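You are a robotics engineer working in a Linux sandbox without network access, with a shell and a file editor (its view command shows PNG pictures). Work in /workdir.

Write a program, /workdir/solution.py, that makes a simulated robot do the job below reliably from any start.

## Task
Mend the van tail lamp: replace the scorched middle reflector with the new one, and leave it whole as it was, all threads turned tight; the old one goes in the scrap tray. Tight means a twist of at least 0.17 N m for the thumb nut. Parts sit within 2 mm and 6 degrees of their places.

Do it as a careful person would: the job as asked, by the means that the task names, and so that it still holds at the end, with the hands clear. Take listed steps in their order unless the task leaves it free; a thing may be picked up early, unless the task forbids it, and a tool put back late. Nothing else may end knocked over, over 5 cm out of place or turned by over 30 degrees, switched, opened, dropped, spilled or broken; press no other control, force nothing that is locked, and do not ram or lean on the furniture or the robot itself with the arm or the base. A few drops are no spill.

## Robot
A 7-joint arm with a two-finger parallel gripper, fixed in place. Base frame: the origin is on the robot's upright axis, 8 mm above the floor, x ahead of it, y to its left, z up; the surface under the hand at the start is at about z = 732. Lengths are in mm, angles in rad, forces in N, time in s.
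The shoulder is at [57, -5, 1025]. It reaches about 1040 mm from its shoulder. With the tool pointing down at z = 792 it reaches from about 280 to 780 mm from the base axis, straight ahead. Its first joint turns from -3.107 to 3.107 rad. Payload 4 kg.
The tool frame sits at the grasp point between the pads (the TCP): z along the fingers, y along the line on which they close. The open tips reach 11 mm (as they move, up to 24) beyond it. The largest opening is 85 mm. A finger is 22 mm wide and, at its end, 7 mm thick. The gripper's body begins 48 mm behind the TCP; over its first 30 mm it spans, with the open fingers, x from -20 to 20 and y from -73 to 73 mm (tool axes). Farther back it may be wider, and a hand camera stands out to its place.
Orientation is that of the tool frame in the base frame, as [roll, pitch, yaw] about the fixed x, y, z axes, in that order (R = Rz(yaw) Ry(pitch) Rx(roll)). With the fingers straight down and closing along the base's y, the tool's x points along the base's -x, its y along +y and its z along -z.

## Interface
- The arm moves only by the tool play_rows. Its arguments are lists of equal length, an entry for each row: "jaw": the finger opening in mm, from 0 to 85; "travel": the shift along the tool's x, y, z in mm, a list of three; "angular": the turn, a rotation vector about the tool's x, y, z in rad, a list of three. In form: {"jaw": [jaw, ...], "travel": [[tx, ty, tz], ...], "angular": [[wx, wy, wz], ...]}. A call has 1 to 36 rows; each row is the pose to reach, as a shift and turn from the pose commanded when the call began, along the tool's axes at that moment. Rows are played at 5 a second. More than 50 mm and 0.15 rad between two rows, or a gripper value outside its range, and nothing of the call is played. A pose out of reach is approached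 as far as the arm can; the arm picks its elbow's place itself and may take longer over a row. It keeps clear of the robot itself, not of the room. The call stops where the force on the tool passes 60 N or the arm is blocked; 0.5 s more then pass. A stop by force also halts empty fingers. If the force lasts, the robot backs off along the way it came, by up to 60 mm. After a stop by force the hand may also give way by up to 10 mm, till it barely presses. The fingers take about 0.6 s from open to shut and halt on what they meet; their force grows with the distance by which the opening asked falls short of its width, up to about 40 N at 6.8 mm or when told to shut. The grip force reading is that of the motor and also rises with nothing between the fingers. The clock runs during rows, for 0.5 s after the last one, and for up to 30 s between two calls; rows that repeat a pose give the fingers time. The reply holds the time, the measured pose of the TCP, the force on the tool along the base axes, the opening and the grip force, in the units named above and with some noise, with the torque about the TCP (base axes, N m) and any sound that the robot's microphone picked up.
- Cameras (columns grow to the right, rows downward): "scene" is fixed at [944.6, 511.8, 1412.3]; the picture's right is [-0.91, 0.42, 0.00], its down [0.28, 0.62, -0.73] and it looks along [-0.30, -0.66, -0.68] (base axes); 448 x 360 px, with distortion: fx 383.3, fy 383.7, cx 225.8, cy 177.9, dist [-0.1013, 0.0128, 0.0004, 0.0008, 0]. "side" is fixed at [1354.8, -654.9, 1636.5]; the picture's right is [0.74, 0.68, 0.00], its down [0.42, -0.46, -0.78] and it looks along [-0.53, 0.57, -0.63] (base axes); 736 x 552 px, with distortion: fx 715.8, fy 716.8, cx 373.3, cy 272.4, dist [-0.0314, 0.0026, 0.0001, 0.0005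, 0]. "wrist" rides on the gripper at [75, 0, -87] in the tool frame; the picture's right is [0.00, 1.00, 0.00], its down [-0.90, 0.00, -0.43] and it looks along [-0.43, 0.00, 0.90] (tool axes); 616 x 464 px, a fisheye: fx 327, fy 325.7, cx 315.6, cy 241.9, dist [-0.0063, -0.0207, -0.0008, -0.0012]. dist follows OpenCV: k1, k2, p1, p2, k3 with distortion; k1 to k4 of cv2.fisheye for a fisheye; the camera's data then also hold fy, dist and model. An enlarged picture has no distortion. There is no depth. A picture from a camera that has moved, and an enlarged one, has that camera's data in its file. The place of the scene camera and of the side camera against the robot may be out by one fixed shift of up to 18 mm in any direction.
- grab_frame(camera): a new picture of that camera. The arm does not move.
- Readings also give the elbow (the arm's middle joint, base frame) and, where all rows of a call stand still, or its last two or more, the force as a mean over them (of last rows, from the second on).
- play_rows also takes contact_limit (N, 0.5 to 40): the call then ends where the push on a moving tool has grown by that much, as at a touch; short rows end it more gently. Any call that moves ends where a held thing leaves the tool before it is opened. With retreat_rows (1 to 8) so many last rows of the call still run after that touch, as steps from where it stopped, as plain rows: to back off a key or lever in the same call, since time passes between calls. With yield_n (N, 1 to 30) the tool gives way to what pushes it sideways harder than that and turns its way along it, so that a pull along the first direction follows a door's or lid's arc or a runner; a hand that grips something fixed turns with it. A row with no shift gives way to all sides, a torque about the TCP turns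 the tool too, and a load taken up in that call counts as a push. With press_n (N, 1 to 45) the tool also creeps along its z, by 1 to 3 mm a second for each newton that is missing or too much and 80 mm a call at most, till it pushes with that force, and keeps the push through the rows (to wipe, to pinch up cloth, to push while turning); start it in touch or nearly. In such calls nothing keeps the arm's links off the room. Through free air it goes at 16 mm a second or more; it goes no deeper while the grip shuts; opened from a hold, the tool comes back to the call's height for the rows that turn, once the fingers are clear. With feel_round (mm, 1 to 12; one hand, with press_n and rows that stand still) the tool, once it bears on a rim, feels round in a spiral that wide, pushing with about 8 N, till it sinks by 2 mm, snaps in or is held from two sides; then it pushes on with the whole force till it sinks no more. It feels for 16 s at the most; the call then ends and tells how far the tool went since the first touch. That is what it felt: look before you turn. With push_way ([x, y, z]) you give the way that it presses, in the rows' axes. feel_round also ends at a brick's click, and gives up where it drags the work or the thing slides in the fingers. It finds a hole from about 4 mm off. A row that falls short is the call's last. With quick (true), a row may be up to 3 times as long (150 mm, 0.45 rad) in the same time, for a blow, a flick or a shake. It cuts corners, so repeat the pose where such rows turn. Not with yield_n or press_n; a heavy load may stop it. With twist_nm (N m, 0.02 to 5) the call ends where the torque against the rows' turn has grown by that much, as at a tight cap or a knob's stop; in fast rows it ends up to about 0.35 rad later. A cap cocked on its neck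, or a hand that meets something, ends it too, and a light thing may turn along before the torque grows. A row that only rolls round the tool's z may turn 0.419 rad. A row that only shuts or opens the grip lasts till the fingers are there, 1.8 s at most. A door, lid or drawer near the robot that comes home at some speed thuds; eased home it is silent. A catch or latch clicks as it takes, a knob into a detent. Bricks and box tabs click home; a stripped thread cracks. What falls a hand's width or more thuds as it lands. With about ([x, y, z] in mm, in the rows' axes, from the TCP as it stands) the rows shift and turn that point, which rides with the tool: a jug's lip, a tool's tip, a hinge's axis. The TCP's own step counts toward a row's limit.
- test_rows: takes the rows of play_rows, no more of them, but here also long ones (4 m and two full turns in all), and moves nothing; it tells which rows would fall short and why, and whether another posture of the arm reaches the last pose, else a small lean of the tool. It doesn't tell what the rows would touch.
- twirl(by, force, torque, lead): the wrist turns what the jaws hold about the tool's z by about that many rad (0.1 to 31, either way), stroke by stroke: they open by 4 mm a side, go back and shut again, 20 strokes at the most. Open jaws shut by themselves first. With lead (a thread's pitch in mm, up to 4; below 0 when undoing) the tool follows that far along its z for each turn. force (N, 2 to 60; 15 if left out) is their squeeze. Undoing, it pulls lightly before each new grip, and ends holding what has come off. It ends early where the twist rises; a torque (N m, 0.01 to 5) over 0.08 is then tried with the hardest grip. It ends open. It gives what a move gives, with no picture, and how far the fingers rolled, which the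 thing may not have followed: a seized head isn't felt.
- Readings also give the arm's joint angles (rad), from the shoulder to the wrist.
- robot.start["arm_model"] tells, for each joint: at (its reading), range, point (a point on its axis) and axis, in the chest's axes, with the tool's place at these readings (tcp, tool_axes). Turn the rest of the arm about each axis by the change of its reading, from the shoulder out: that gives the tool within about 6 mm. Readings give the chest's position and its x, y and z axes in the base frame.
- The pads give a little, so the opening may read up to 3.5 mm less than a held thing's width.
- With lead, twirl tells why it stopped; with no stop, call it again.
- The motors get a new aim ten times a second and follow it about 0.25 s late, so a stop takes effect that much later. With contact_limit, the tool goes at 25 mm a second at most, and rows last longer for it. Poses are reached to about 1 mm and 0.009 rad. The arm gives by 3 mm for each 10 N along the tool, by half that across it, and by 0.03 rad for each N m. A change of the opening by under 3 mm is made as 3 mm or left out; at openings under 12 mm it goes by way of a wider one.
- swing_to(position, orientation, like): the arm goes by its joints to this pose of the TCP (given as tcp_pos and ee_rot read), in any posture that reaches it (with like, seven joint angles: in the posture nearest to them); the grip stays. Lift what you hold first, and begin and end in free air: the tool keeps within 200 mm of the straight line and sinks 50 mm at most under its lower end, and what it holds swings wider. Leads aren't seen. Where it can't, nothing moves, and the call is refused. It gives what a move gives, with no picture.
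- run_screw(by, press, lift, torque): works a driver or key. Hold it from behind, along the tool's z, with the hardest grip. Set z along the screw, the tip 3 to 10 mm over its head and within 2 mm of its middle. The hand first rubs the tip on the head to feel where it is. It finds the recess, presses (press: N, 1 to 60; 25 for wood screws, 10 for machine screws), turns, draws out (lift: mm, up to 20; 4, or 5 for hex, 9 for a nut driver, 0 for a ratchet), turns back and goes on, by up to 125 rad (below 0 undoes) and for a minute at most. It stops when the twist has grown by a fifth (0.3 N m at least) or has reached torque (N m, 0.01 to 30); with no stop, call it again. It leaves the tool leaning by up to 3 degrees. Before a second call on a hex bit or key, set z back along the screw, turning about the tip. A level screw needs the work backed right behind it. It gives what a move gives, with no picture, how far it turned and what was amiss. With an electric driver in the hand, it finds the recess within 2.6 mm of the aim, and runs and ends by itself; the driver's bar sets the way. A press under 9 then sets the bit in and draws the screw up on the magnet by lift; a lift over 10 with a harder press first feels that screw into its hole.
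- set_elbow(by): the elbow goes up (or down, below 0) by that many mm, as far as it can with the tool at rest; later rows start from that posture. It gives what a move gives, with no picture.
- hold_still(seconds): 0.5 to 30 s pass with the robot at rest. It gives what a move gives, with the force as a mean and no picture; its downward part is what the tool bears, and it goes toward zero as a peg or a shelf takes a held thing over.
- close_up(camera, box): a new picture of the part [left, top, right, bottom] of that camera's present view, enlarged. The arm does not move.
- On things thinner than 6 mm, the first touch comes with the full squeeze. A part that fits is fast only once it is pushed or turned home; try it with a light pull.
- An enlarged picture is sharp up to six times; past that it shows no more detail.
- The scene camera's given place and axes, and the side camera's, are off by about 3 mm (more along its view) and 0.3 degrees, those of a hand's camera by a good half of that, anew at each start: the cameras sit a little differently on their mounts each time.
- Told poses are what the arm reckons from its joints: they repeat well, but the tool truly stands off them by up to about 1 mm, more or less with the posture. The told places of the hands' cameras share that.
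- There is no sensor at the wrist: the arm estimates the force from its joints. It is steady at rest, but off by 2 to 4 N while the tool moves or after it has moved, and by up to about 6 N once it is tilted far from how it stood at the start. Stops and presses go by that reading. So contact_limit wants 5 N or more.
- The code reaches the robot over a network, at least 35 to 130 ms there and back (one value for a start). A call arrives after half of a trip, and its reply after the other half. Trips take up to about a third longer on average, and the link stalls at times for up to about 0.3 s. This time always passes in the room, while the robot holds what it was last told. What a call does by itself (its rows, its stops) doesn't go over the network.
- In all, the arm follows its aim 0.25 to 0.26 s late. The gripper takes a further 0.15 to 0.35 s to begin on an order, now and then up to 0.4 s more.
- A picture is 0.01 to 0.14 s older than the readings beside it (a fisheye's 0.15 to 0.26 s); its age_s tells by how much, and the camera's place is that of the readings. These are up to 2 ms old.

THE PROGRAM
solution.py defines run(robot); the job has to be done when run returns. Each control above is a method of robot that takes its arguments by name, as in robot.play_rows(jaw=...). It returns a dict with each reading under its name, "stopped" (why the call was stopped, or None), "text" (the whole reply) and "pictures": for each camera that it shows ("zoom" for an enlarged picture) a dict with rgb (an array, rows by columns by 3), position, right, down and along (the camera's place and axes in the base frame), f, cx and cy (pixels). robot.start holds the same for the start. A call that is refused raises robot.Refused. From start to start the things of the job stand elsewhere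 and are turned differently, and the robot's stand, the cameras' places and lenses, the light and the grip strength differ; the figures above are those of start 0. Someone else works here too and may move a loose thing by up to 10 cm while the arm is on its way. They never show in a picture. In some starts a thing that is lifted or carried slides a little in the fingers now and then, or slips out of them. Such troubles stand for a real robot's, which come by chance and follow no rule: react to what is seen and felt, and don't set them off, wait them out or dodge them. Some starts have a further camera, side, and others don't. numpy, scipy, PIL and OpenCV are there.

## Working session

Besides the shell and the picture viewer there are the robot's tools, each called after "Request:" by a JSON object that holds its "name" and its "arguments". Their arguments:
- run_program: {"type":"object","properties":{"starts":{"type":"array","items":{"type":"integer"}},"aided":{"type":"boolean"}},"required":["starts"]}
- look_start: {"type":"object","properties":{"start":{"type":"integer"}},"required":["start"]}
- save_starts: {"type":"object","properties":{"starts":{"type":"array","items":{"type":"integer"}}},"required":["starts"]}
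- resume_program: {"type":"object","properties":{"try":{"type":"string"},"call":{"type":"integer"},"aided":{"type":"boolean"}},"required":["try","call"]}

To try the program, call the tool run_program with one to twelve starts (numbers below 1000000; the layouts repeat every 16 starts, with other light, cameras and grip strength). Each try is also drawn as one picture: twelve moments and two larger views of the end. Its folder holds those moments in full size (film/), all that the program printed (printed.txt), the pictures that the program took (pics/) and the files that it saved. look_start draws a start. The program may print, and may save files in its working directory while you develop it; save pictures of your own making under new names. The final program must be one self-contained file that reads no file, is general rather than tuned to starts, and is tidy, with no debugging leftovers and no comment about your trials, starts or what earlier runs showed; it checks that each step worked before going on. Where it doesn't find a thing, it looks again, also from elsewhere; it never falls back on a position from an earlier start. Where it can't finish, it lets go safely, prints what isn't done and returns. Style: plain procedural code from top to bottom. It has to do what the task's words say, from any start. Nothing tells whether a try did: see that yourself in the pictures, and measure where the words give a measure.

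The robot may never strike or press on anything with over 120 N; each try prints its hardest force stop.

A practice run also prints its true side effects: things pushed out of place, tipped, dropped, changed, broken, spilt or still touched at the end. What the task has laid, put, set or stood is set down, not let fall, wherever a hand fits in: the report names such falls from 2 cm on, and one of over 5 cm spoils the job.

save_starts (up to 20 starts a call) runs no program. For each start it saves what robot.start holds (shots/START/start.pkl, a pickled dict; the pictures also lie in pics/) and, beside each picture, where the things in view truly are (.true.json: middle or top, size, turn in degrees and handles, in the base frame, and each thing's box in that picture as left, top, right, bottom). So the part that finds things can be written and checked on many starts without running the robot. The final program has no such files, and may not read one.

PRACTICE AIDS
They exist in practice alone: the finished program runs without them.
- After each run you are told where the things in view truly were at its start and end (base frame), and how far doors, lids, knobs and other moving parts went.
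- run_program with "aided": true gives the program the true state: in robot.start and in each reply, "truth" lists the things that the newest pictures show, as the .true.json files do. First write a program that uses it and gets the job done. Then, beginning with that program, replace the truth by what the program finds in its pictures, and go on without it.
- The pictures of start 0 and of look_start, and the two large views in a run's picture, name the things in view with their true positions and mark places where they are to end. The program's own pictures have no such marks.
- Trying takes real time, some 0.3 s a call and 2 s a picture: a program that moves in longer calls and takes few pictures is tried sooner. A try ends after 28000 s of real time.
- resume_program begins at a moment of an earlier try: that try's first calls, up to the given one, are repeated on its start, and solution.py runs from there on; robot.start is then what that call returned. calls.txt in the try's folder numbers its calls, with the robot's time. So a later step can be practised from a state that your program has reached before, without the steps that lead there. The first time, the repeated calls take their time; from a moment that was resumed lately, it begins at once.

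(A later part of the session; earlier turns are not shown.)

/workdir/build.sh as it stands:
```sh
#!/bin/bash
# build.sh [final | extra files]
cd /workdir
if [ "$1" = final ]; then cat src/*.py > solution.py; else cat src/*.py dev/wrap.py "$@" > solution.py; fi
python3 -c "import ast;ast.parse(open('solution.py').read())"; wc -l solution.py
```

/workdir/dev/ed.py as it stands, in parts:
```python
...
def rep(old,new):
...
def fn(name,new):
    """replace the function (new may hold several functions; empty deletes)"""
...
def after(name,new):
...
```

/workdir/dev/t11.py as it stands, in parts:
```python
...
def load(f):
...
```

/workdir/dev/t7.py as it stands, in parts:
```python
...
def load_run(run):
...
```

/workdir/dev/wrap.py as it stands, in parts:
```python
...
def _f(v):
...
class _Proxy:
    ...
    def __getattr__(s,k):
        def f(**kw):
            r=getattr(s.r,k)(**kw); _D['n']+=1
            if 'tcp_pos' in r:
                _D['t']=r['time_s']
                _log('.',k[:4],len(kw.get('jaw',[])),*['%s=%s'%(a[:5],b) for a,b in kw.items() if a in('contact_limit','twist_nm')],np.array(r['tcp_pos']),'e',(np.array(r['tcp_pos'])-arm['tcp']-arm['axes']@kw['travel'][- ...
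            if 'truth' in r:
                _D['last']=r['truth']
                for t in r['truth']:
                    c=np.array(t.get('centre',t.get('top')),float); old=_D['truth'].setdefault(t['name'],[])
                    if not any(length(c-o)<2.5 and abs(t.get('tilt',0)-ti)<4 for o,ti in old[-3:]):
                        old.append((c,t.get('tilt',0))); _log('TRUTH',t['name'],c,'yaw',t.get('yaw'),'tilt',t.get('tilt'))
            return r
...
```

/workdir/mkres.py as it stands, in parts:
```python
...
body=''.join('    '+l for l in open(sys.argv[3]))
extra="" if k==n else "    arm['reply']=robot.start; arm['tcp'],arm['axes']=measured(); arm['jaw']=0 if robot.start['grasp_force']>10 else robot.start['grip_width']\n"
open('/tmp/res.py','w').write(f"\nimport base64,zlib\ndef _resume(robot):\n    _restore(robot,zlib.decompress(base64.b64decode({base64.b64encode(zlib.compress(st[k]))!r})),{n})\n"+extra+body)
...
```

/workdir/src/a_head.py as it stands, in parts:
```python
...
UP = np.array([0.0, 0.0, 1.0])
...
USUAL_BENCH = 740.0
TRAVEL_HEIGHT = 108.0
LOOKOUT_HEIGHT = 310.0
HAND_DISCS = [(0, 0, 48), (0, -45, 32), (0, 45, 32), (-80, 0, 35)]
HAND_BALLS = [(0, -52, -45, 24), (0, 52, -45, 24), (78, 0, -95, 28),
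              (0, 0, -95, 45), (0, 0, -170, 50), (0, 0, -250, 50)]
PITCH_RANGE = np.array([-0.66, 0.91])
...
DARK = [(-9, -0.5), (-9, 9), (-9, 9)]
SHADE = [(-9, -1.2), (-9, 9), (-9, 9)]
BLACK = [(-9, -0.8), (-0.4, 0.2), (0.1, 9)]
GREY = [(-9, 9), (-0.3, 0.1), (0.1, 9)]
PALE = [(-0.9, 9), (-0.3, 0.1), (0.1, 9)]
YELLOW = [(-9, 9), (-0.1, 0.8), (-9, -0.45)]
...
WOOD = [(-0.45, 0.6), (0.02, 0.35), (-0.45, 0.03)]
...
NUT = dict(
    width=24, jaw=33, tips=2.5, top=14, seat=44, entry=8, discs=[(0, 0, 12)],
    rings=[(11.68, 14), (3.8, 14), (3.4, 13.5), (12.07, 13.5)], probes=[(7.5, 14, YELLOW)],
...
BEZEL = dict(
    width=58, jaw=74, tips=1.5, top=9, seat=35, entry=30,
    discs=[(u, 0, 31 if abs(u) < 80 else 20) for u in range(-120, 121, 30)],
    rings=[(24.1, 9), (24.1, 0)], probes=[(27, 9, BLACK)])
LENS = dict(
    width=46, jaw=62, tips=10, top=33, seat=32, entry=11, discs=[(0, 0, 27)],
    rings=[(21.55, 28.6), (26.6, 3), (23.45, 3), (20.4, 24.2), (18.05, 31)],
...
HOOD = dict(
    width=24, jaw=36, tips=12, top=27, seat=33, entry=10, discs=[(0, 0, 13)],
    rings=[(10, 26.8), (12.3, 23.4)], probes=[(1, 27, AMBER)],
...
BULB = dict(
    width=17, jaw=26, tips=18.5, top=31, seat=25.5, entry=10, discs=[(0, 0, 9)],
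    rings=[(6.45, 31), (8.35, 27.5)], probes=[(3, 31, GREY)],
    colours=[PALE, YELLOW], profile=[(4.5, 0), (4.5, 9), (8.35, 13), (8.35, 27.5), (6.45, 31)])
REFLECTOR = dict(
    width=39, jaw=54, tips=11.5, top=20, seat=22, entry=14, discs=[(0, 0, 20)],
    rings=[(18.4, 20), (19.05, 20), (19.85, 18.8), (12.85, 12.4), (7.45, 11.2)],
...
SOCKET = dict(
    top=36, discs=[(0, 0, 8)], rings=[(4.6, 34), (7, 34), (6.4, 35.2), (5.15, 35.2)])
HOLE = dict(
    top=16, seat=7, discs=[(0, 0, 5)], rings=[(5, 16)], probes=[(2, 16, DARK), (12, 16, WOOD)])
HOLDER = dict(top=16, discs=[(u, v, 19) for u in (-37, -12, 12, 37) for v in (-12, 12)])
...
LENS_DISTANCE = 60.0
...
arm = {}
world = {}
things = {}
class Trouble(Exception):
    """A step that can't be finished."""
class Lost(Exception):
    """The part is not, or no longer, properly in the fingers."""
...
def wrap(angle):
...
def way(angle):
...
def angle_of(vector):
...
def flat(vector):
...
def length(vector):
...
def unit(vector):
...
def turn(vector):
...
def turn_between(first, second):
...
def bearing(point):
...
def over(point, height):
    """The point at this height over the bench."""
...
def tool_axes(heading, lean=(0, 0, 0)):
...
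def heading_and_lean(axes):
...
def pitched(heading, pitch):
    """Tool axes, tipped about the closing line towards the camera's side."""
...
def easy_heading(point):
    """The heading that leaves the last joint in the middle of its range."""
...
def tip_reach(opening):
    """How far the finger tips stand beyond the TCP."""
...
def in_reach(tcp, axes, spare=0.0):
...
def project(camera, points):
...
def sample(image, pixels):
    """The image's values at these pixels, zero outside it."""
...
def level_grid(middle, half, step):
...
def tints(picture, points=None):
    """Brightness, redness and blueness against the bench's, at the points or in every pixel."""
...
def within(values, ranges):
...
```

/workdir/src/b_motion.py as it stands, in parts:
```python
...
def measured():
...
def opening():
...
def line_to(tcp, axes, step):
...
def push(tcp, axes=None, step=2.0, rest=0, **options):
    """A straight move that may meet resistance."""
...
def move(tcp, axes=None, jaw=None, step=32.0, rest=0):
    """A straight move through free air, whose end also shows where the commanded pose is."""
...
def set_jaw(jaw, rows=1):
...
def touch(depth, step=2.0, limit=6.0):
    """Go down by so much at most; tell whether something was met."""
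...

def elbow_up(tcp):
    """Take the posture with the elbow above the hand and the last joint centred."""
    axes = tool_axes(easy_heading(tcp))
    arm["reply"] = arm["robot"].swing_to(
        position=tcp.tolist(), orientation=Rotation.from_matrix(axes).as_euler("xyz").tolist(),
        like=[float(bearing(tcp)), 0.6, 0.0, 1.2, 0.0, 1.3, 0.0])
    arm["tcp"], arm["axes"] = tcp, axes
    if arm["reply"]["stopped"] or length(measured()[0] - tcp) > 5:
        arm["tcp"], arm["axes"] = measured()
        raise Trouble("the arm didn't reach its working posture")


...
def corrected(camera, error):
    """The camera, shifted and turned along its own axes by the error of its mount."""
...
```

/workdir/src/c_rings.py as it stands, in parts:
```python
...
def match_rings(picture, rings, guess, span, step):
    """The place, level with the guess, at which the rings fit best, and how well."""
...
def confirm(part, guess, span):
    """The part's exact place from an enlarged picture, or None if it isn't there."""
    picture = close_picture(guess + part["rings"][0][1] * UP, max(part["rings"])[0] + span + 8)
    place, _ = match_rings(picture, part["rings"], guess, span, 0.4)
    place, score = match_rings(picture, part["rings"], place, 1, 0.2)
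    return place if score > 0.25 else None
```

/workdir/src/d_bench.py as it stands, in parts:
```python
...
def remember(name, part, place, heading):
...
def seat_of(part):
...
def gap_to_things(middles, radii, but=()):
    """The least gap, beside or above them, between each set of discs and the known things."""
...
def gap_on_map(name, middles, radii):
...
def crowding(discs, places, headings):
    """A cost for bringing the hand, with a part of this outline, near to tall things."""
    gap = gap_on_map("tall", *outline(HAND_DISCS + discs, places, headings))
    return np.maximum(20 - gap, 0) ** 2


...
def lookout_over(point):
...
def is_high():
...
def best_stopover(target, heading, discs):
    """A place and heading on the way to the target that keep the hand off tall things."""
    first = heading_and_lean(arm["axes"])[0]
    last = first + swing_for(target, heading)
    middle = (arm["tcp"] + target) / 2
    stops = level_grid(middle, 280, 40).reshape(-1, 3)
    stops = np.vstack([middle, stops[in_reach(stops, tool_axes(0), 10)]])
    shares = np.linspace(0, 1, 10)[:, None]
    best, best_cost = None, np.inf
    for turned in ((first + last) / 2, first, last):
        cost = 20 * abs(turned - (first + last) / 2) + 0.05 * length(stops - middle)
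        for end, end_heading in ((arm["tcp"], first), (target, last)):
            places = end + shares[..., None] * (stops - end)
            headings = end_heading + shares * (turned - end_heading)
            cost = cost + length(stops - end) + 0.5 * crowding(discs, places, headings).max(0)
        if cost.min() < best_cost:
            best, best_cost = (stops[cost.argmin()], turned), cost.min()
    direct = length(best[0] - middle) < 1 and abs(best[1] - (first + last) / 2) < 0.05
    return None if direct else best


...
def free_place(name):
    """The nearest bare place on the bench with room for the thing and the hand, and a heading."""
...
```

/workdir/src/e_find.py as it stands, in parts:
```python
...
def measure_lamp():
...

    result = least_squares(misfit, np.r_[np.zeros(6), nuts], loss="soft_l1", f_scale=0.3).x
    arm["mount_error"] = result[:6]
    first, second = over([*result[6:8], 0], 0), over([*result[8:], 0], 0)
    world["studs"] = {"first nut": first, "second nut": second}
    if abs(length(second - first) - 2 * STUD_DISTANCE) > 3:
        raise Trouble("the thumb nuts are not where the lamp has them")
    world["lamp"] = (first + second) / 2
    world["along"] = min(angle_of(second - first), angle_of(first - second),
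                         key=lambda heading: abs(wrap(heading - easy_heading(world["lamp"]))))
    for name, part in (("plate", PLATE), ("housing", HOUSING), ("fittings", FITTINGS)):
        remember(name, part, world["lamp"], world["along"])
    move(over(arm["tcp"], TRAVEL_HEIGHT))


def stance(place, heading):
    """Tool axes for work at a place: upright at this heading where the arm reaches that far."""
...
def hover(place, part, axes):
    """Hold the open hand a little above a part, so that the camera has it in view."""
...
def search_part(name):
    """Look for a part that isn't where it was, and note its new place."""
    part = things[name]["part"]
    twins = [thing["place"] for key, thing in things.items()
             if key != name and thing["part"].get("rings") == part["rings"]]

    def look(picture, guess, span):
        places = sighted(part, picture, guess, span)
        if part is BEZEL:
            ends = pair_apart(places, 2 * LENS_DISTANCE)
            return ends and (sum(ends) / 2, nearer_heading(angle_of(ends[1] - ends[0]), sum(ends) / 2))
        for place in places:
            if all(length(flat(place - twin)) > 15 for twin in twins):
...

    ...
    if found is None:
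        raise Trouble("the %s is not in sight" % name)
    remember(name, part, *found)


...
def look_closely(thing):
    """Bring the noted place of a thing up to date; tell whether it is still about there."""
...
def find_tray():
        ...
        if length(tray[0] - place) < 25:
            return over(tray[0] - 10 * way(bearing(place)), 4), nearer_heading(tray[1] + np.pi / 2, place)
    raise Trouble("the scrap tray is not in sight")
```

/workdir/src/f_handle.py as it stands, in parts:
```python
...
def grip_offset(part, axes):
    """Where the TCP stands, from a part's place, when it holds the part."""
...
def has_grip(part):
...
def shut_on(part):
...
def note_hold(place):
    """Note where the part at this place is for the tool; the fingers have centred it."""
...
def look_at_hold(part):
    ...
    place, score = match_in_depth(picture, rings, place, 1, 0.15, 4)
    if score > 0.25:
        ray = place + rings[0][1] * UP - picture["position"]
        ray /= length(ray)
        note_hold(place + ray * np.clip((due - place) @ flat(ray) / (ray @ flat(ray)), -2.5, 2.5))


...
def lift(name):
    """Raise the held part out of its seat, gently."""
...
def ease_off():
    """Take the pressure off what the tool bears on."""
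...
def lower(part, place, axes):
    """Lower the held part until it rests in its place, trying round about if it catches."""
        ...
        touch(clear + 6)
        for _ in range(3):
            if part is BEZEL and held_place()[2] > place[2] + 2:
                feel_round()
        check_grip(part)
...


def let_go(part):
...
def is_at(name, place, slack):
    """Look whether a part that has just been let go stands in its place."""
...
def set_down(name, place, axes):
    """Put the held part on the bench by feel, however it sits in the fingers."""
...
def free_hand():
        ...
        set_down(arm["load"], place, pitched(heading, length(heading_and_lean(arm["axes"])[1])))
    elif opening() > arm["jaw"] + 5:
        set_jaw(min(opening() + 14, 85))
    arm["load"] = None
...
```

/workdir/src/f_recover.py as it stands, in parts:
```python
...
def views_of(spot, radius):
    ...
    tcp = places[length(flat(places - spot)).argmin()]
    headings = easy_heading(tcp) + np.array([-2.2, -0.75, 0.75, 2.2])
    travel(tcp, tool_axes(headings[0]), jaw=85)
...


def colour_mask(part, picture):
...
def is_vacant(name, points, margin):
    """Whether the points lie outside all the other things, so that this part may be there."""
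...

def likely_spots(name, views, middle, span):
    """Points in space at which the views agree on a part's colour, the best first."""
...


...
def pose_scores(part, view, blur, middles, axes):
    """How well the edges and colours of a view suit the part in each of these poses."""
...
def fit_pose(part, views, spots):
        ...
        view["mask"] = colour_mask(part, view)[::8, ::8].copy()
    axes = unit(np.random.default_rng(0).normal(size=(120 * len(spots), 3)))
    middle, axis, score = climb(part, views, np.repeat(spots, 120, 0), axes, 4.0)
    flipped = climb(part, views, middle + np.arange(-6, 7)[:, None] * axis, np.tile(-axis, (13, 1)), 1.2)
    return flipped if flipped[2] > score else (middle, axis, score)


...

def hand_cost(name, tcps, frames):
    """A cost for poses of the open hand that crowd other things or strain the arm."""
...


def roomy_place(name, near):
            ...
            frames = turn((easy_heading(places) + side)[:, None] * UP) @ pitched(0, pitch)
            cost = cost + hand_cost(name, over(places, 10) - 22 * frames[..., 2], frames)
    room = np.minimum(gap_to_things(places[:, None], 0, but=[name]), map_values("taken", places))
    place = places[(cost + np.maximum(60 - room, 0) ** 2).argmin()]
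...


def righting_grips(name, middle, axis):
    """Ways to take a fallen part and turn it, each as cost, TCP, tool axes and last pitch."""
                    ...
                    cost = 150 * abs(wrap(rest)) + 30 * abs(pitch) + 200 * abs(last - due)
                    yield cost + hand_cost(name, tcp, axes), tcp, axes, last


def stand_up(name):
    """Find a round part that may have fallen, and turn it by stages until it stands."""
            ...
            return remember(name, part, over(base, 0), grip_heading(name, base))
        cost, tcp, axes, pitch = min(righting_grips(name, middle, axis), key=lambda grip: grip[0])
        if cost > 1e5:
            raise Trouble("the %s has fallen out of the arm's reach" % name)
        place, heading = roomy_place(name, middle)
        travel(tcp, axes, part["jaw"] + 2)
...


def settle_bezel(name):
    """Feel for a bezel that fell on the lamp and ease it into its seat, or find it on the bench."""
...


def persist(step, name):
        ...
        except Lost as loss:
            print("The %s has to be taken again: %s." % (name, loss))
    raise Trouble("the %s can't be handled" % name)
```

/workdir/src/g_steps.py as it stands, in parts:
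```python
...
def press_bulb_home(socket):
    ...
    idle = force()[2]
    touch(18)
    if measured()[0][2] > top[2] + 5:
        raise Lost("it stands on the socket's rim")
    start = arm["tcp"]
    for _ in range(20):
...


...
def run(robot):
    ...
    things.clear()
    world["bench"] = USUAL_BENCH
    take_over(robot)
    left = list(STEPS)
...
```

View /tmp/a.png

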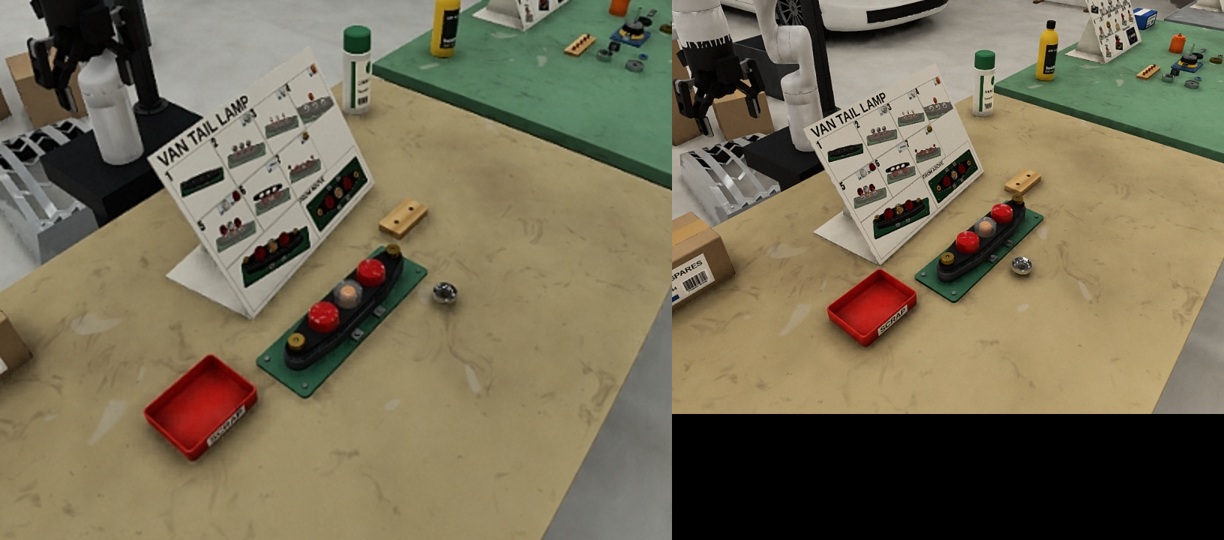

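```bash
cd /workdir && python3 - <<'E'
s=open('dev/wrap.py').read()
s=s.replace("'j7',r['joint angles'][6],","'j7',r['joint angles'][6],'el%.0f'%(r['elbow'][2]-world['bench']),")
open('dev/wrap.py','w').write(s)
E
cat > /tmp/body.py <<'E'
def show(s): print(s,_f(measured()[0]),'elbow',np.array(arm['reply']['elbow'])-[0,0,world['bench']],np.round(arm['reply']['joint angles'],1))
show('start')
tcp=over([600,33,0],260)
for h,p in ((-1.168,0.91),(-1.168,-0.66),(1.6,0.91),(1.6,-0.66),(3.14,0.91),(-0.7,-0.66)):
    try:
        move(tcp,tool_axes(h)); show('up %.1f'%h)
        move(tcp,pitched(h,p)); show('  pitched %.2f'%p)
        arm['reply']=robot.set_elbow(by=300); show('  elbow up'); print('   ',arm['reply']['stopped'],arm['reply']['time_s'])
        move(tcp,tool_axes(h)); show('  back')
    except Exception as e: print(repr(e))
print(robot.start.keys()); print(arm['reply']['text'][:300])
E
python3 mkres.py 033_start3009 157 /tmp/body.py
```

```text
1730 solution.py
[37, 197, 242, 265, 284, 302, 335, 358, 376, 410, 428, 445, 463, 531]
```

Request:
{"name": "resume_program", "arguments": {"try": "033_start3009", "call": 157, "aided": true}}

```text
start 3009: the program ran to its end; ended at 328 s after 6 calls; force stops 0; side effects: none; picture: runs/034_start3009/film.png
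truly, at the start (base frame, mm): reflector middle [745.0, 143.0, 743.0], turned 178.0 degrees; amber bulb hood middle [706.0, -36.0, 779.0], turned 88.0 degrees; lamp lens middle [704.0, -96.0, 781.0], turned 88.0 degrees; lamp lens middle [706.0, -36.0, 781.0], turned 88.0 degrees; lamp lens middle [708.0, 24.0, 781.0], turned 88.0 degrees; lamp bezel middle [706.0, -36.0, 772.0], turned 88.0 degrees; thumb nut middle [701.0, -158.0, 784.0], turned 88.0 degrees; thumb nut middle [711.0, 86.0, 784.0], turned 88.0 degrees; scorched middle reflector middle [706.0, -36.0, 765.0], turned 88.0 degrees; lamp scrap top [646.0, -304.0, 737.0], turned 88.0 degrees; leaflet middle [403.0, -22.0, 866.0], turned 76.0 degrees; scrap tray middle [646.0, -304.0, 748.0], turned 88.0 degrees; parts box middle [298.0, -501.0, 783.0], turned 88.0 degrees
truly, at the end (base frame, mm): 
start (597.9 24.4 108.2) elbow [ 368.9 -164.0  525.9] [-0.5  1.0 -1.0  1.4  0.9  1.2  1.6]
Refused('85.1 is not a number from 0 to 85')
Refused('85.1 is not a number from 0 to 85')
Refused('85.1 is not a number from 0 to 85')
Refused('85.1 is not a number from 0 to 85')
Refused('85.1 is not a number from 0 to 85')
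Refused('85.1 is not a number from 0 to 85')
dict_keys(['stopped', 'text', 'time_s', 'tcp_pos', 'ee_rot', 'force', 'moment', 'grip_width', 'grasp_force', 'joint angles', 'elbow', 'chest position', 'chest axes', '4.63 times; it has an f, cx and cy of its own', 'truth', 'pictures', 'arm_model'])
4.63 times; it has an f, cx and cy of its own
```

```bash
cd /workdir && sed -i "s/else robot.start\['grip_width'\]/else min(85,robot.start['grip_width'])/" mkres.py && python3 mkres.py 033_start3009 157 /tmp/body.py
```

```text
1730 solution.py
[37, 197, 242, 265, 284, 302, 335, 358, 376, 410, 428, 445, 463, 531]
```

Request:
{"name": "resume_program", "arguments": {"try": "033_start3009", "call": 157}}

```text
start 3009: the program ran to its end; ended at 381 s after 25 calls; force stops 0; side effects: none; picture: runs/035_start3009/film.png
truly, at the start (base frame, mm): reflector middle [745.0, 143.0, 743.0], turned 178.0 degrees; amber bulb hood middle [706.0, -36.0, 779.0], turned 88.0 degrees; lamp lens middle [704.0, -96.0, 781.0], turned 88.0 degrees; lamp lens middle [706.0, -36.0, 781.0], turned 88.0 degrees; lamp lens middle [708.0, 24.0, 781.0], turned 88.0 degrees; lamp bezel middle [706.0, -36.0, 772.0], turned 88.0 degrees; thumb nut middle [701.0, -158.0, 784.0], turned 88.0 degrees; thumb nut middle [711.0, 86.0, 784.0], turned 88.0 degrees; scorched middle reflector middle [706.0, -36.0, 765.0], turned 88.0 degrees; lamp scrap top [646.0, -304.0, 737.0], turned 88.0 degrees; leaflet middle [403.0, -22.0, 866.0], turned 76.0 degrees; scrap tray middle [646.0, -304.0, 748.0], turned 88.0 degrees; parts box middle [298.0, -501.0, 783.0], turned 88.0 degrees
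truly, at the end (base frame, mm): 
1 639.0] [ 0.2  0.6  0.2  1.2 -0.1  1.3  2.0]
up -1.2 (600.5 33.8 259.9) elbow [294.1  38.1 639.0] [ 0.2  0.6  0.2  1.2 -0.1  1.4  2.0]
  pitched -0.66 (600.5 32.3 260.3) elbow [245.0 153.8 636.9] [0.7 0.6 0.5 1.5 0.4 1.1 1.5]
  elbow up (600.2 33.3 259.8) elbow [253.1 129.9 641.9] [0.6 0.6 0.3 1.5 0.5 1.1 1.4]
    None 341.5
  back (599.9 31.8 260.1) elbow [294.1  18.1 640.9] [ 0.1  0.6  0.1  1.2 -0.0  1.3  1.9]
up 1.6 (600.5 31.6 260.0) elbow [304.0 129.0 609.9] [ 0.5  0.7  0.9  1.2 -0.5  1.5 -1.2]
  pitched 0.91 (599.9 31.5 259.5) elbow [279.9 297.9 490.9] [ 1.0  1.1  1.2  1.2 -0.0  1.4 -1.6]
  elbow up (600.3 32.3 259.7) elbow [331.2 154.9 574.1] [ 0.5  0.8  0.1  1.1  0.7  1.6 -2.1]
    None 355.1
  back (600.5 33.0 260.5) elbow [296.9 -10.2 640.0] [-0.0  0.6 -0.1  1.2  0.1  1.3 -1.7]
up 1.6 (600.4 32.9 260.1) elbow [296.9  -9.9 639.0] [-0.0  0.6 -0.1  1.2  0.1  1.3 -1.7]
  pitched -0.66 (600.1 33.2 260.4) elbow [ 308.0 -134.0  603.9] [-0.5  0.7 -0.4  1.2 -0.4  1.4 -1.3]
  elbow up (600.1 33.0 260.1) elbow [ 313.0 -109.8  610.0] [-0.4  0.7 -0.2  1.2 -0.5  1.4 -1.2]
    None 360.8
  back (600.3 33.3 260.1) elbow [296.0  11.0 640.1] [ 0.1  0.6  0.0  1.2 -0.0  1.3 -1.6]
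up 3.1 (600.0 32.4 259.5) elbow [301.0 -31.9 636.1] [-0.1  0.6 -0.3  1.2  0.2  1.4 -0.2]
  pitched 0.91 (598.7 32.5 260.4) elbow [159.1  85.9 691.9] [ 0.8  0.3  0.8  2.3  0.6 -0.3 -0.7]
  elbow up (599.8 33.2 260.2) elbow [160.8  53.1 697.1] [ 0.5  0.3  0.5  2.2  0.2 -0.2 -0.3]
    None 370.0
  back (600.7 32.8 259.8) elbow [296.9  -9.0 638.9] [-0.0  0.6 -0.1  1.2  0.1  1.3 -0.1]
up -0.7 (600.1 32.7 260.0) elbow [310.0 -81.2 621.0] [-0.3  0.7 -0.7  1.2  0.4  1.4  2.1]
  pitched -0.66 (600.0 33.2 260.3) elbow [235.2   8.1 673.9] [ 0.1  0.4 -0.4  1.8  1.0  0.9  1.4]
  elbow up (600.0 33.2 260.0) elbow [215.0  51.0 680.0] [ 0.4  0.4 -0.0  1.8  0.8  0.8  1.5]
    None 379.6
  back (600.2 33.2 259.8) elbow [301.1 -34.0 634.9] [-0.1  0.6 -0.3  1.2  0.2  1.4  2.2]
dict_keys(['stopped', 'text', 'time_s', 'tcp_pos', 'ee_rot', 'force', 'moment', 'grip_width', 'grasp_force', 'joint angles', 'elbow', 'chest position', 'chest axes', '4.63 times; it has an f, cx and cy of its own', 'pictures', 'arm_model'])
time_s: 381.2
tcp_pos: [600.2, 33.2, 992.8]
ee_rot: [-3.138, 0.002, 2.442]
force: [0.8, -0.7, 1.2]
moment: [-0.1, 0.07, -0.16]
grip_width: 85.1
grasp_force: 0.0
joint angles: [-0.115, 0.621, -0.332, 1.196, 0.199, 1.358, 2.241]
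elbow: [301.1, -34.0, 1367.9]
joints allow a turn about the tool's z of:
```

```bash
cd /workdir && cat > dev/t13.py <<'E'
exec(open('/workdir/dev/t7.py').read())
def last_round(run):
    st,fits=pickle.load(open(f'runs/{run}/states.pkl','rb')); k=max(st)
    a,w,mid,t=pickle.loads(st[k]); world.clear(); world.update(w); world['grid']=level_grid(mid,640,4); arm.update(a)
    things.clear(); things.update({n:dict(v,part=globals()[v['part']]) for n,v in t.items()})
    fs=sorted(glob.glob(f'runs/{run}/pics/*_wrist.png'))[-7:]
    return [corrected(load(f),a['mount_error']) for f in fs],[t for t in fits[-1][5] if t['name']=='lamp bezel']
E
cat > /tmp/v.py <<'E'
exec(open('/workdir/dev/t13.py').read())
rows=[]
for run in ('033_start3000','033_start3001'):
    pics,tr=last_round(run); print(tr)
    g=level_grid(over(world['lamp']-[60,60,0],14),220,1)
    tiles=[]
    for p in pics[2],pics[5]:
        t=tints(p,g)
        tiles+=[np.uint8(np.clip((t[...,0]+3)/3,0,1)*255)[...,None].repeat(3,2)]
    tiles.append(np.uint8(np.dstack([within(tints(pics[2],g),BLACK),within(tints(pics[2],g),SHADE),within(tints(pics[2],g),SHADE)])*255))
    rows.append(np.hstack(tiles))
    c=np.array(tr[0]['centre']); a=np.radians(tr[0]['yaw'])
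    for p in pics:
        print(tints(p,np.array([c+100*way(a),c-100*way(a)])).mean(0),tints(p,over(world['lamp']+np.array([[100],[-100]])*way(world['along']),32)).mean(0),tints(p)[440,60],tints(p)[330,170])
Image.fromarray(np.vstack(rows)).resize((990,660)).save('/tmp/a.png')
E
python3 /tmp/v.py
```

```text
[{'name': 'lamp bezel', 'centre': [592.0, -131.0, 756.0], 'size': [278.0, 58.0, 9.0], 'yaw': 89.0, 'tilt': 16, 'foot_top_z': [744.0, 769.0]}]
[-1.4  -0.07  0.33] [-1.29  0.76  0.35] [-2.09 -0.07  0.28] [-0.63 -0.08  0.17]
[-1.35 -0.11  0.35] [-1.03  0.43  0.31] [-1.85 -0.15 -0.03] [-0.51 -0.11  0.22]
[-1.56 -0.06  0.37] [-0.97 -0.11  0.35] [-2.35 -0.01  0.21] [-0.7  -0.07  0.17]
[-1.33 -0.09  0.35] [-0.88  0.14  0.29] [-2.05  0.01  0.23] [-0.45 -0.06  0.21]
[-1.47 -0.09  0.33] [-1.28  0.77  0.36] [-2.04 -0.12  0.07] [-0.56 -0.04  0.21]
[-1.59 -0.04  0.37] [-1.49 -0.12  0.26] [-1.83 -0.1   0.2 ] [-0.36 -0.09  0.26]
[-2.24 -0.05  0.17] [-1.42  0.51  0.29] [-1.62 -0.01  0.31] [-0.34 -0.07  0.28]
[{'name': 'lamp bezel', 'centre': [629.0, -75.0, 747.0], 'size': [278.0, 58.0, 9.0], 'yaw': 85.0, 'tilt': 19, 'foot_top_z': [733.0, 761.0]}]
[-1.46 -0.06  0.32] [-1.17  0.64  0.33] [-2.07 -0.08  0.13] [-1.47  0.02  0.07]
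[-1.37 -0.09  0.31] [-0.99  0.43  0.31] [-1.9  -0.06  0.18] [-1.42 -0.08  0.13]
[-1.55 -0.08  0.29] [-0.94 -0.09  0.32] [-2.06 -0.    0.13] [-1.42  0.03  0.09]
[-1.36 -0.1   0.3 ] [-0.87  0.12  0.3 ] [-1.77 -0.08  0.14] [-1.11 -0.04  0.18]
[-1.49 -0.08  0.3 ] [-1.29  0.8   0.33] [-1.99  0.01  0.16] [-1.27  0.01  0.14]
[-2.18 -0.02  0.23] [-1.57 -0.05  0.25] [-1.81 -0.04  0.19] [-1.16 -0.05  0.22]
[-2.11 -0.03  0.27] [-1.06  0.53  0.34] [-1.62 -0.06  0.24] [-1.18 -0.04  0.21]
```

View /tmp/a.png

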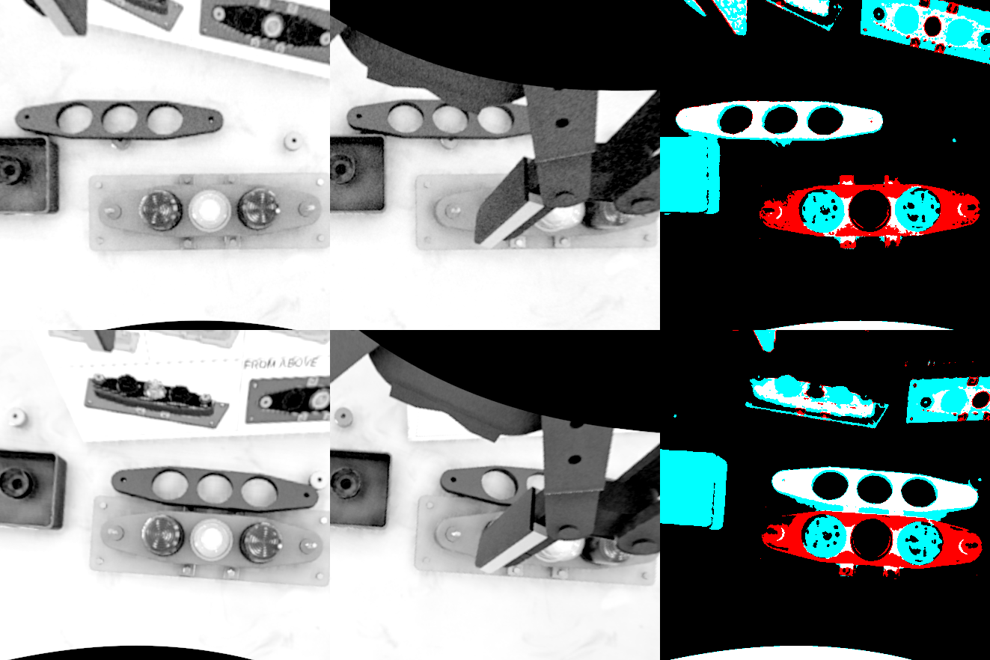

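```bash
cd /workdir && cp -r src /tmp/src_033 && cat > /tmp/e.py <<'E'
exec(open('/workdir/dev/ed.py').read())
rep('''BLACK = [(-9, -0.8), (-0.4, 0.2), (0.1, 9)]
''','''BLACK = [(-9, -0.8), (-0.4, 0.2), (0.1, 9)]
JET = [(-9, -1.2), (-0.4, 0.2), (-0.1, 9)]
''')
fn('likely_spots','''
def colour_votes(part, views):
    """For each view, the pixels that have a part's colour and those that the hand doesn't hide."""
    hidden = 0
    if views[0].get("model") == "fisheye":
        hidden = np.all([within(tints(view), DARK) for view in views], 0)
        hidden = ndimage.maximum_filter(hidden, 9)
    masks = [colour_mask(part, view) for view in views]
    return [np.float32(np.dstack([mask, np.ones_like(mask)]) > np.atleast_3d(hidden)) for mask in masks]


def colour_share(views, votes, points):
    """The share of the views that show the colour at each of these points in space."""
    total = sum(sample(vote, project(view, points)) for view, vote in zip(views, votes))
    return total[..., 0] / (total[..., 1] + 1)


def likely_spots(name, views, middle, span):
    """Points in space at which the views agree on a part's colour, the best first."""
    part = things[name]["part"]
    cells = np.array([level_grid(over(middle, height), span, 4) for height in range(6, 80, 6)])
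    share = colour_share(views, colour_votes(part, views), cells) ** 2
    size = part["width"] / np.array([24, 16, 16])
    scores = (ndimage.gaussian_filter(share * is_vacant(name, cells, 4), size)
              - ndimage.gaussian_filter(share, 2.5 * size))
    peaks = (scores == ndimage.maximum_filter(scores, 13)) & (scores > 0.02)
    return list(cells[peaks][np.argsort(-scores[peaks])])
''')
fn('climb','''
def climb(rate, poses, spread):
    """Shake poses, each a middle and one or two axes, less and less; give the best with its score."""
    dice = np.random.default_rng(0)
    poses = np.array(poses)
    levers = np.reshape([1, 14, 70], (3, 1, 1, 1))[:len(poses)]
    while spread > 0.2:
        count = poses.shape[1]
        shakes = dice.normal(0, spread, (len(poses), count, max(600 // count, 10), 3))
        shakes[:, :, 0] = 0
        poses = poses[:, :, None] + shakes / levers
        poses[1:] = unit(poses[1:])
        scores = rate(*poses.reshape(len(poses), -1, 3)).reshape(count, -1)
        kept = np.argsort(-scores.max(1))[:max(int(0.7 * count), 12)]
        poses = poses[:, kept, scores[kept].argmax(1)]
        spread *= 0.85
    return (*poses[:, 0], scores.max())
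''')
rep('''    axes = unit(np.random.default_rng(0).normal(size=(120 * len(spots), 3)))
    middle, axis, score = climb(part, views, np.repeat(spots, 120, 0), axes, 4.0)
    flipped = climb(part, views, middle + np.arange(-6, 7)[:, None] * axis, np.tile(-axis, (13, 1)), 1.2)
''','''
    def rate(middles, axes, spread):
        return np.mean([pose_scores(part, view, spread / 2, middles, axes) for view in views], 0)

    axes = unit(np.random.default_rng(0).normal(size=(120 * len(spots), 3)))
    middle, axis, score = climb(rate, [np.repeat(spots, 120, 0), axes], 4.0)
    flipped = climb(rate, [middle + np.arange(-6, 7)[:, None] * axis, [-axis] * 13], 1.2)
''')
rep("scores = rate(*poses.reshape(len(poses), -1, 3)).reshape","scores = rate(*poses.reshape(len(poses), -1, 3), spread).reshape")
rep('probes=[(27, 9, BLACK)])','probes=[(27, 9, BLACK)], colours=[JET])')
after('stand_up','''
def bezel_weights(points):
    """Weights for points in the bezel's plane: above zero on it, below zero just beside it."""
    along, across = abs(points[..., 0]), abs(points[..., 1])
    to_window = np.hypot(np.minimum(along, abs(along - LENS_DISTANCE)), across) - 24.1
    depth = np.minimum(np.interp(along, [60, 130, 151], [29, 15, -20]) - across, to_window)
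    on, beside = depth > 0, (depth < -2) & (depth > -12)
    return on / on.sum() - beside / beside.sum()


def find_fallen_bezel():
    """The middle, normal and long axis of the bezel, however it lies."""
    views = list(look_round())
    votes = colour_votes(BEZEL, views)
    guesses = []
    for height in (8, 28, 48, 68):
        grid = over(world["grid"], height)
        share = colour_share(views, votes, grid) * (world["tall"] > -20)
        for heading in np.arange(0, np.pi, 0.1):
            kernel = bezel_weights(level_grid(0, 152, 4) @ turn(heading * UP))
            middle = grid.reshape(-1, 3)[cv2.filter2D(share, -1, kernel).argmax()]
            guesses.append((middle, UP, way(heading)))
    probes = level_grid(0, 148.5, 5.5).reshape(-1, 3)
    probes = probes[bezel_weights(probes) != 0]
    votes = [cv2.GaussianBlur(vote, (0, 0), 1.5) for vote in votes]

    def rate(middles, normals, alongs, _):
        planes = np.stack([alongs, unit(np.cross(normals, alongs))], 1)
        points = middles[:, None] + probes[:, :2] @ planes
        return colour_share(views, votes, points) @ bezel_weights(probes)

    middle, normal, along, score = climb(rate, np.swapaxes(guesses, 0, 1), 4.0)
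    return middle, unit(normal - normal @ along * along) * np.sign(normal[2]), along, score
''')
E
python3 /tmp/e.py; cat > /tmp/v.py <<'E'
exec(open('/workdir/dev/t13.py').read())
def look_round(): return pics
def show(run,c):
    t0=time.time(); m,n,a,s=find_fallen_bezel(); print(run,m-c,'tilt %.1f yaw %.1f s %.2f'%(np.degrees(np.arccos(n[2])),np.degrees(angle_of(a)),s),'%.0fs'%(time.time()-t0))
for run in ('033_start3000','033_start3001'):
    pics,tr=last_round(run); show(run,tr[0]['centre'])
for run in sorted(glob.glob('runs/033_*'))[:8]:
    run=run[5:]; pics,tr=load_run(run); show(run,over(world['lamp'],39.5))
E
python3 /tmp/v.py
```

```text
033_start3000 [ 0.71 -0.77 -0.52] tilt 17.0 yaw 89.4 s 0.65 3s
033_start3001 [0.76 2.78 0.74] tilt 19.9 yaw 85.1 s 0.60 3s
033_start3000 [ 1.48 -1.25 -1.21] tilt 4.7 yaw 90.9 s 0.34 2s
033_start3001 [ 0.32  1.24 -2.86] tilt 2.8 yaw 85.8 s 0.35 2s
033_start3002 [ 0.47  0.51 -2.1 ] tilt 4.6 yaw 89.6 s 0.33 2s
033_start3003 [-0.08 -1.32  1.25] tilt 1.6 yaw 50.3 s 0.29 2s
033_start3004 [ 0.1  -1.07 -1.74] tilt 4.1 yaw 94.7 s 0.33 2s
033_start3005 [0.12 0.06 3.31] tilt 3.7 yaw 92.1 s 0.36 2s
033_start3006 [ 1.02 -1.38  1.24] tilt 2.0 yaw 89.2 s 0.32 2s
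033_start3007 [ 1.93 -0.61  7.16] tilt 7.7 yaw 43.0 s 0.33 2s
```

```bash
cd /workdir && cat > /tmp/e.py <<'E'
exec(open('/workdir/dev/ed.py').read())
# --- bezel
rep('''    return middle, unit(normal - normal @ along * along) * np.sign(normal[2]), along, score
''','''    if score < 0.12:
        raise Lost("it is not in sight")
    return middle, unit(normal - normal @ along * along) * np.sign(normal[2]), along
''')
rep('''LENS = dict(
''','''BEZEL_BY_BAR = dict(
    BEZEL, width=17, jaw=38,
    discs=[(v, u, radius) for u, v, radius in BEZEL["discs"]] + [(-42, 0, 14), (42, 0, 14)])
LENS = dict(
''')
fn('settle_bezel','''
def bezel_grips(name, middle, normal, along):
    """Ways to take a fallen bezel, by its sides or by the bar between two of its windows."""
    lean = turn_between(UP, normal)
    for part, shift, swing in ((BEZEL, 0, 0), (BEZEL_BY_BAR, -30, 1), (BEZEL_BY_BAR, 30, 1)):
        for heading in angle_of(turn(-lean) @ along) + np.array([swing, swing + 2]) * np.pi / 2:
            strain = max(abs(wrap(heading - easy_heading(middle))) - 2.2, 0)
            for share in np.linspace(0, min(1, 0.8 / (length(lean) + 0.01)), 5):
                axes = tool_axes(heading, share * lean)
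                tcp = middle + shift * along - (tip_reach(part["width"]) - 3.5) * axes[:, 2]
                cost = 20 * swing + 5000 * strain ** 2 + 2000 * length(lean - share * lean) ** 2
                yield cost + hand_cost(name, part["jaw"], tcp, axes), tcp, axes, part


def seat_bezel(name):
    """Feel for a bezel that hangs on the lenses, and ease it down into its seat."""
    axes = tool_axes(world["along"])
    remember(name, BEZEL, seat_of(BEZEL), world["along"])
    travel(world["lamp"], axes, jaw=85)
    for height in (28, 14, 0):
        place = seat_of(BEZEL) + height * UP
        push(place + grip_offset(BEZEL, axes), step=5, contact_limit=8)
        set_jaw(0)
        if has_grip(BEZEL):
            if height:
                note_hold(place)
                lift(name)
                lower(BEZEL, seat_of(BEZEL), axes)
            return let_go(BEZEL)
        set_jaw(85)
    raise Lost("it can't be felt on the lamp")


def settle_bezel(name):
    """Find the bezel after a fall, and see to it that it lies flat, in its seat or on the bench."""
    middle, normal, along = find_fallen_bezel()
    if (length(flat(middle - world["lamp"])) < 7
            and min(normal[2], abs(along @ way(world["along"]))) > 0.96):
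        return seat_bezel(name)
    remember_bezel(over(middle, 0), angle_of(along))
    tcp, axes, part = best_grip(name, bezel_grips(name, middle, normal, along))
    if part is BEZEL and middle[2] < world["bench"] + 8 and is_found(name):
        return None
    remember(name, part, over(middle, 0), heading_and_lean(axes)[0])
    place, heading = free_place(name)
    start = tcp - 45 * axes[:, 2]
    travel(start, axes, part["jaw"], height=max(start[2] - world["bench"], TRAVEL_HEIGHT))
    touch(arm["tcp"][2] - start[2], step=5, limit=8)
    push(tcp, step=4, contact_limit=8)
    ease_off()
    shut_on(part)
    arm["hold"] = (middle - tcp) @ axes
    lift(name)
    lean_to(tool_axes(heading_and_lean(axes)[0]))
    set_down(name, place, tool_axes(heading))
    remember_bezel(place, heading + (part is BEZEL_BY_BAR) * np.pi / 2)
    return locate(name)
''')
fn('hand_cost','''
def hand_cost(name, jaw, tcps, frames):
    """A cost for poses of the open hand that crowd other things or strain the arm."""
    balls = np.array(HAND_BALLS + [(0, side * (jaw / 2 + 5), 12, 9) for side in (-1, 1)])
    bottoms = tcps[..., None, :] + balls[:, :3] @ np.swapaxes(frames, -1, -2) - balls[:, 3:] * UP
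    gap = np.minimum(gap_to_things(bottoms, balls[:, 3], but=[name]),
                     gap_on_map("tall", bottoms, balls[:, 3]) - 10)
    inward = (frames[..., 2] * way(bearing(tcps))).sum(-1) < -0.35
    strained = inward | ~in_reach(over(tcps, TRAVEL_HEIGHT), frames)
    return 4 * np.maximum(8 - gap, 0) ** 2 + 1e5 * strained


def best_grip(name, grips):
    cost, *grip = min(grips, key=lambda grip: grip[0], default=[np.inf])
    if cost >= 1e5:
        raise Trouble("the %s has fallen out of the arm's reach" % name)
    return grip
''')
rep('''            cost = cost + hand_cost(name, over(places, 10) - 22 * frames[..., 2], frames)
''','''            cost = cost + hand_cost(name, 60, over(places, 10) - 22 * frames[..., 2], frames)
''')
rep('yield cost + hand_cost(name, tcp, axes), tcp, axes, last','yield cost + hand_cost(name, part["jaw"], tcp, axes), tcp, axes, last')
rep('''        cost, tcp, axes, pitch = min(righting_grips(name, middle, axis), key=lambda grip: grip[0])
        if cost > 1e5:
            raise Trouble("the %s has fallen out of the arm's reach" % name)
''','''        tcp, axes, pitch = best_grip(name, righting_grips(name, middle, axis))
''')
fn('nearer_heading','''
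def remember_bezel(place, heading):
    """Note where the bezel lies, headed so that it goes back the same way round."""
    easy = easy_heading(place)
    wish = easy + np.clip(wrap(world["along"] - easy), -1.1, 1.1)
    remember("bezel", BEZEL, place, nearer_heading(heading, wish))
''')
after('easy_heading','''
def nearer_heading(heading, wish):
    """This heading or its opposite, whichever is nearer to the one wished for."""
    return wrap(heading + np.pi * (abs(wrap(heading - wish)) > np.pi / 2))
''')
rep('''            return over(tray[0] - 10 * way(bearing(place)), 4), nearer_heading(tray[1] + np.pi / 2, place)
''','''            return (over(tray[0] - 10 * way(bearing(place)), 4),
                    nearer_heading(tray[1] + np.pi / 2, easy_heading(place)))
''')
rep('''    world["along"] = min(angle_of(second - first), angle_of(first - second),
                         key=lambda heading: abs(wrap(heading - easy_heading(world["lamp"]))))
''','''    world["along"] = nearer_heading(angle_of(second - first), easy_heading(world["lamp"]))
''')
rep('''            return ends and (sum(ends) / 2, nearer_heading(angle_of(ends[1] - ends[0]), sum(ends) / 2))
''','''            return ends and (sum(ends) / 2, angle_of(ends[1] - ends[0]))
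''')
rep('''        raise Trouble("the %s is not in sight" % name)
    remember(name, part, *found)
''','''        raise Lost("it is not in sight")
    if part is BEZEL:
        remember_bezel(*found)
    else:
        remember(name, part, *found)
''')
fn('locate','''
def is_found(name):
    thing = things[name]
    hover(thing["place"], thing["part"], stance(thing["place"], thing["heading"]))
    return look_closely(thing)


def locate(name):
    """Go to a part and measure its place; search for it if it isn't there."""
    noted = things[name]["place"]
    for _ in range(3):
        if is_found(name):
            if world["falls"] and length(things[name]["place"] - noted) > 6 and name != "bezel":
                raise Lost("it may have been knocked over")
            return things[name]
        search_part(name)
    raise Lost("it can't be made out")
''')
rep('''            print("The %s has to be taken again: %s." % (name, loss))
''','''            world["falls"] += 1
            print("The %s has to be taken again: %s." % (name, loss))
''')
rep('''    world["bench"] = USUAL_BENCH
''','''    world.update(bench=USUAL_BENCH, falls=0)
''')
# --- elbow, margins
rep('HAND_DISCS = [(0, 0, 48),','HAND_DISCS = [(0, 0, 62),')
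rep('''              (0, 0, -95, 45), (0, 0, -170, 50), (0, 0, -250, 50)]''','''              (0, 0, -95, 45), (0, 0, -170, 55), (0, 0, -240, 55), (0, 0, -310, 70)]''')
rep('return np.maximum(20 - gap, 0) ** 2','return np.maximum(30 - gap, 0) ** 2')
rep('shares = np.linspace(0, 1, 10)[:, None]','shares = np.linspace(0, 1, 16)[:, None]')
after('elbow_up','''
def lean_to(axes):
    """Tip the hand where it is, by stages, and keep the elbow from sinking meanwhile."""
    poses = line_to(arm["tcp"], axes, 1)
    for tcp, frame in [(arm["tcp"], arm["axes"])] + poses[::-3][::-1]:
        move(tcp, frame)
        if abs(arm["reply"]["joint angles"][2]) > 0.45:
            arm["reply"] = arm["robot"].set_elbow(by=300)
''')
fn('travel','''
def leans_aside(tcp, axes):
    return abs(axes[:, 2] @ way(bearing(tcp) + np.pi / 2)) > 0.25 and in_reach(tcp, tool_axes(0))


def travel(point, axes, jaw=None, discs=(), height=TRAVEL_HEIGHT):
    """Bring the hand above a point, over the low things and round the tall ones."""
    target, heading = over(point, height), heading_and_lean(axes)[0]
    upright = tool_axes(heading_and_lean(arm["axes"])[0])
    if is_high():
        move(lookout_over(arm["tcp"]), upright)
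        move(lookout_over(target), tool_axes(heading))
    else:
        if arm["tcp"][2] < target[2] - 5:
            move(over(arm["tcp"], height), step=20)
        if length(flat(target - arm["tcp"])) > 10 and leans_aside(arm["tcp"], arm["axes"]):
            lean_to(upright)
        stopover = best_stopover(target, heading, list(discs))
        if stopover:
            move(stopover[0], tool_axes(stopover[1]))
    if leans_aside(target, axes):
        move(target, tool_axes(heading), jaw)
        lean_to(axes)
    move(target, axes, jaw)
''')
rep('if length(flat(target - arm["tcp"])) > 10 and leans_aside(','if leans_aside(')
# --- thresholds, bulb
rep('''    width=24, jaw=33, tips=2.5, top=14, seat=44, entry=8, discs''','''    width=24, jaw=33, tips=2.5, top=14, seat=44, entry=8, fit=0.3, discs''')
rep('top=9, seat=35, entry=30,','top=9, seat=35, entry=30, fit=0.3,')
rep('seat=32, entry=11,','seat=32, entry=11, fit=0.24,')
rep('seat=33, entry=10,','seat=33, entry=10, fit=0.33,')
rep('seat=25.5, entry=10,','seat=25.5, entry=10, fit=0.33,')
rep('seat=22, entry=14,','seat=22, entry=14, fit=0.28,')
rep('''    top=36, discs=[(0, 0, 8)], rings''','''    top=36, fit=0.3, discs=[(0, 0, 8)], rings''')
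rep('''    top=16, seat=7, discs=[(0, 0, 5)], rings=[(5, 16)], probes=[(2, 16, DARK), (12, 16, WOOD)])''','''    top=16, seat=7, fit=0.3, rings=[(5, 16)], probes=[(2, 16, DARK), (12, 16, WOOD)])''')
rep('return place if score > 0.25 else None','return place if score > part["fit"] else None')
rep('''REFLECTOR = dict(
''','''BULB_NECK = [(4.4, 10.9), (5.45, 10.9), (8.45, 14.9)]
REFLECTOR = dict(
''')
rep('''    if score > 0.25:
        ray = place + rings[0][1] * UP - picture["position"]
        ray /= length(ray)
        note_hold(place + ray * np.clip((due - place) @ flat(ray) / (ray @ flat(ray)), -2.5, 2.5))
''','''    if score < 0.8 * part["fit"]:
        raise Lost("it sits askew in the fingers")
    ray = unit(place + rings[0][1] * UP - picture["position"])
    note_hold(place + ray * np.clip((due - place) @ flat(ray) / (ray @ flat(ray)), -2.5, 2.5))
    if part is BULB:
        # The base is hidden; it lies on the line from the top through the neck.
        neck, _ = match_rings(picture, BULB_NECK, place, 2.5, 0.15)
        arm["hold"] += (neck - place) @ arm["axes"] * [1.55, 1.15, 1.55]
''')
rep('''    touch(18)
    if measured()[0][2] > top[2] + 5:
        raise Lost("it stands on the socket's rim")
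''','''    if not touch(18) or not -3 < measured()[0][2] - top[2] < 5:
        raise Lost("it doesn't stand in the socket")
''')
rep('''    for _ in range(3):
        if press_bulb_home(socket):
''','''    if not is_at(name, over(socket, BULB["seat"] + 1.5), 2.5):
        raise Lost("it doesn't stand in the socket")
    for _ in range(3):
        if press_bulb_home(socket):
''')
rep('''    elif opening() > arm["jaw"] + 5:
''','''    elif arm["jaw"] == 0:
''')
E
python3 /tmp/e.py && grep -h -A4 ">press_bulb_home" runs/0{24,33}_*/log.txt | grep "conta=6" | sed -E 's/.*conta=6.0 \(\S+ \S+ (\S+)\) e \(\S+ \S+ (\S+)\).*j7 \S+ *(STOP)?.*/\1,\2,\3/' | tr '\n' ' '; python3 -c "
import numpy as np
print(25.5+31+23.7 - 0.92 * (57.15 - np.sqrt(57.15 ** 2 - (4.9) ** 2)))"
```

```text
80.7,6.7,STOP 80.4,6.4,STOP 80.6,6.7,STOP 80.8,6.6,STOP 80.8,6.9,STOP 80.8,6.7,STOP 80.6,6.6,STOP 80.5,6.5,STOP 80.5,6.5,STOP 80.8,6.8,STOP 80.6,6.6,STOP 80.7,6.9,STOP 80.5,6.6,STOP 80.7,6.8,STOP 80.6,6.7,STOP 80.7,6.8,STOP 80.7,6.7,STOP 80.8,7.0,STOP 80.7,6.6,STOP 80.5,6.6,STOP 80.5,6.4,STOP 74.4,0.5, 80.8,6.8,STOP 80.7,6.8,STOP 80.00638717786055
```

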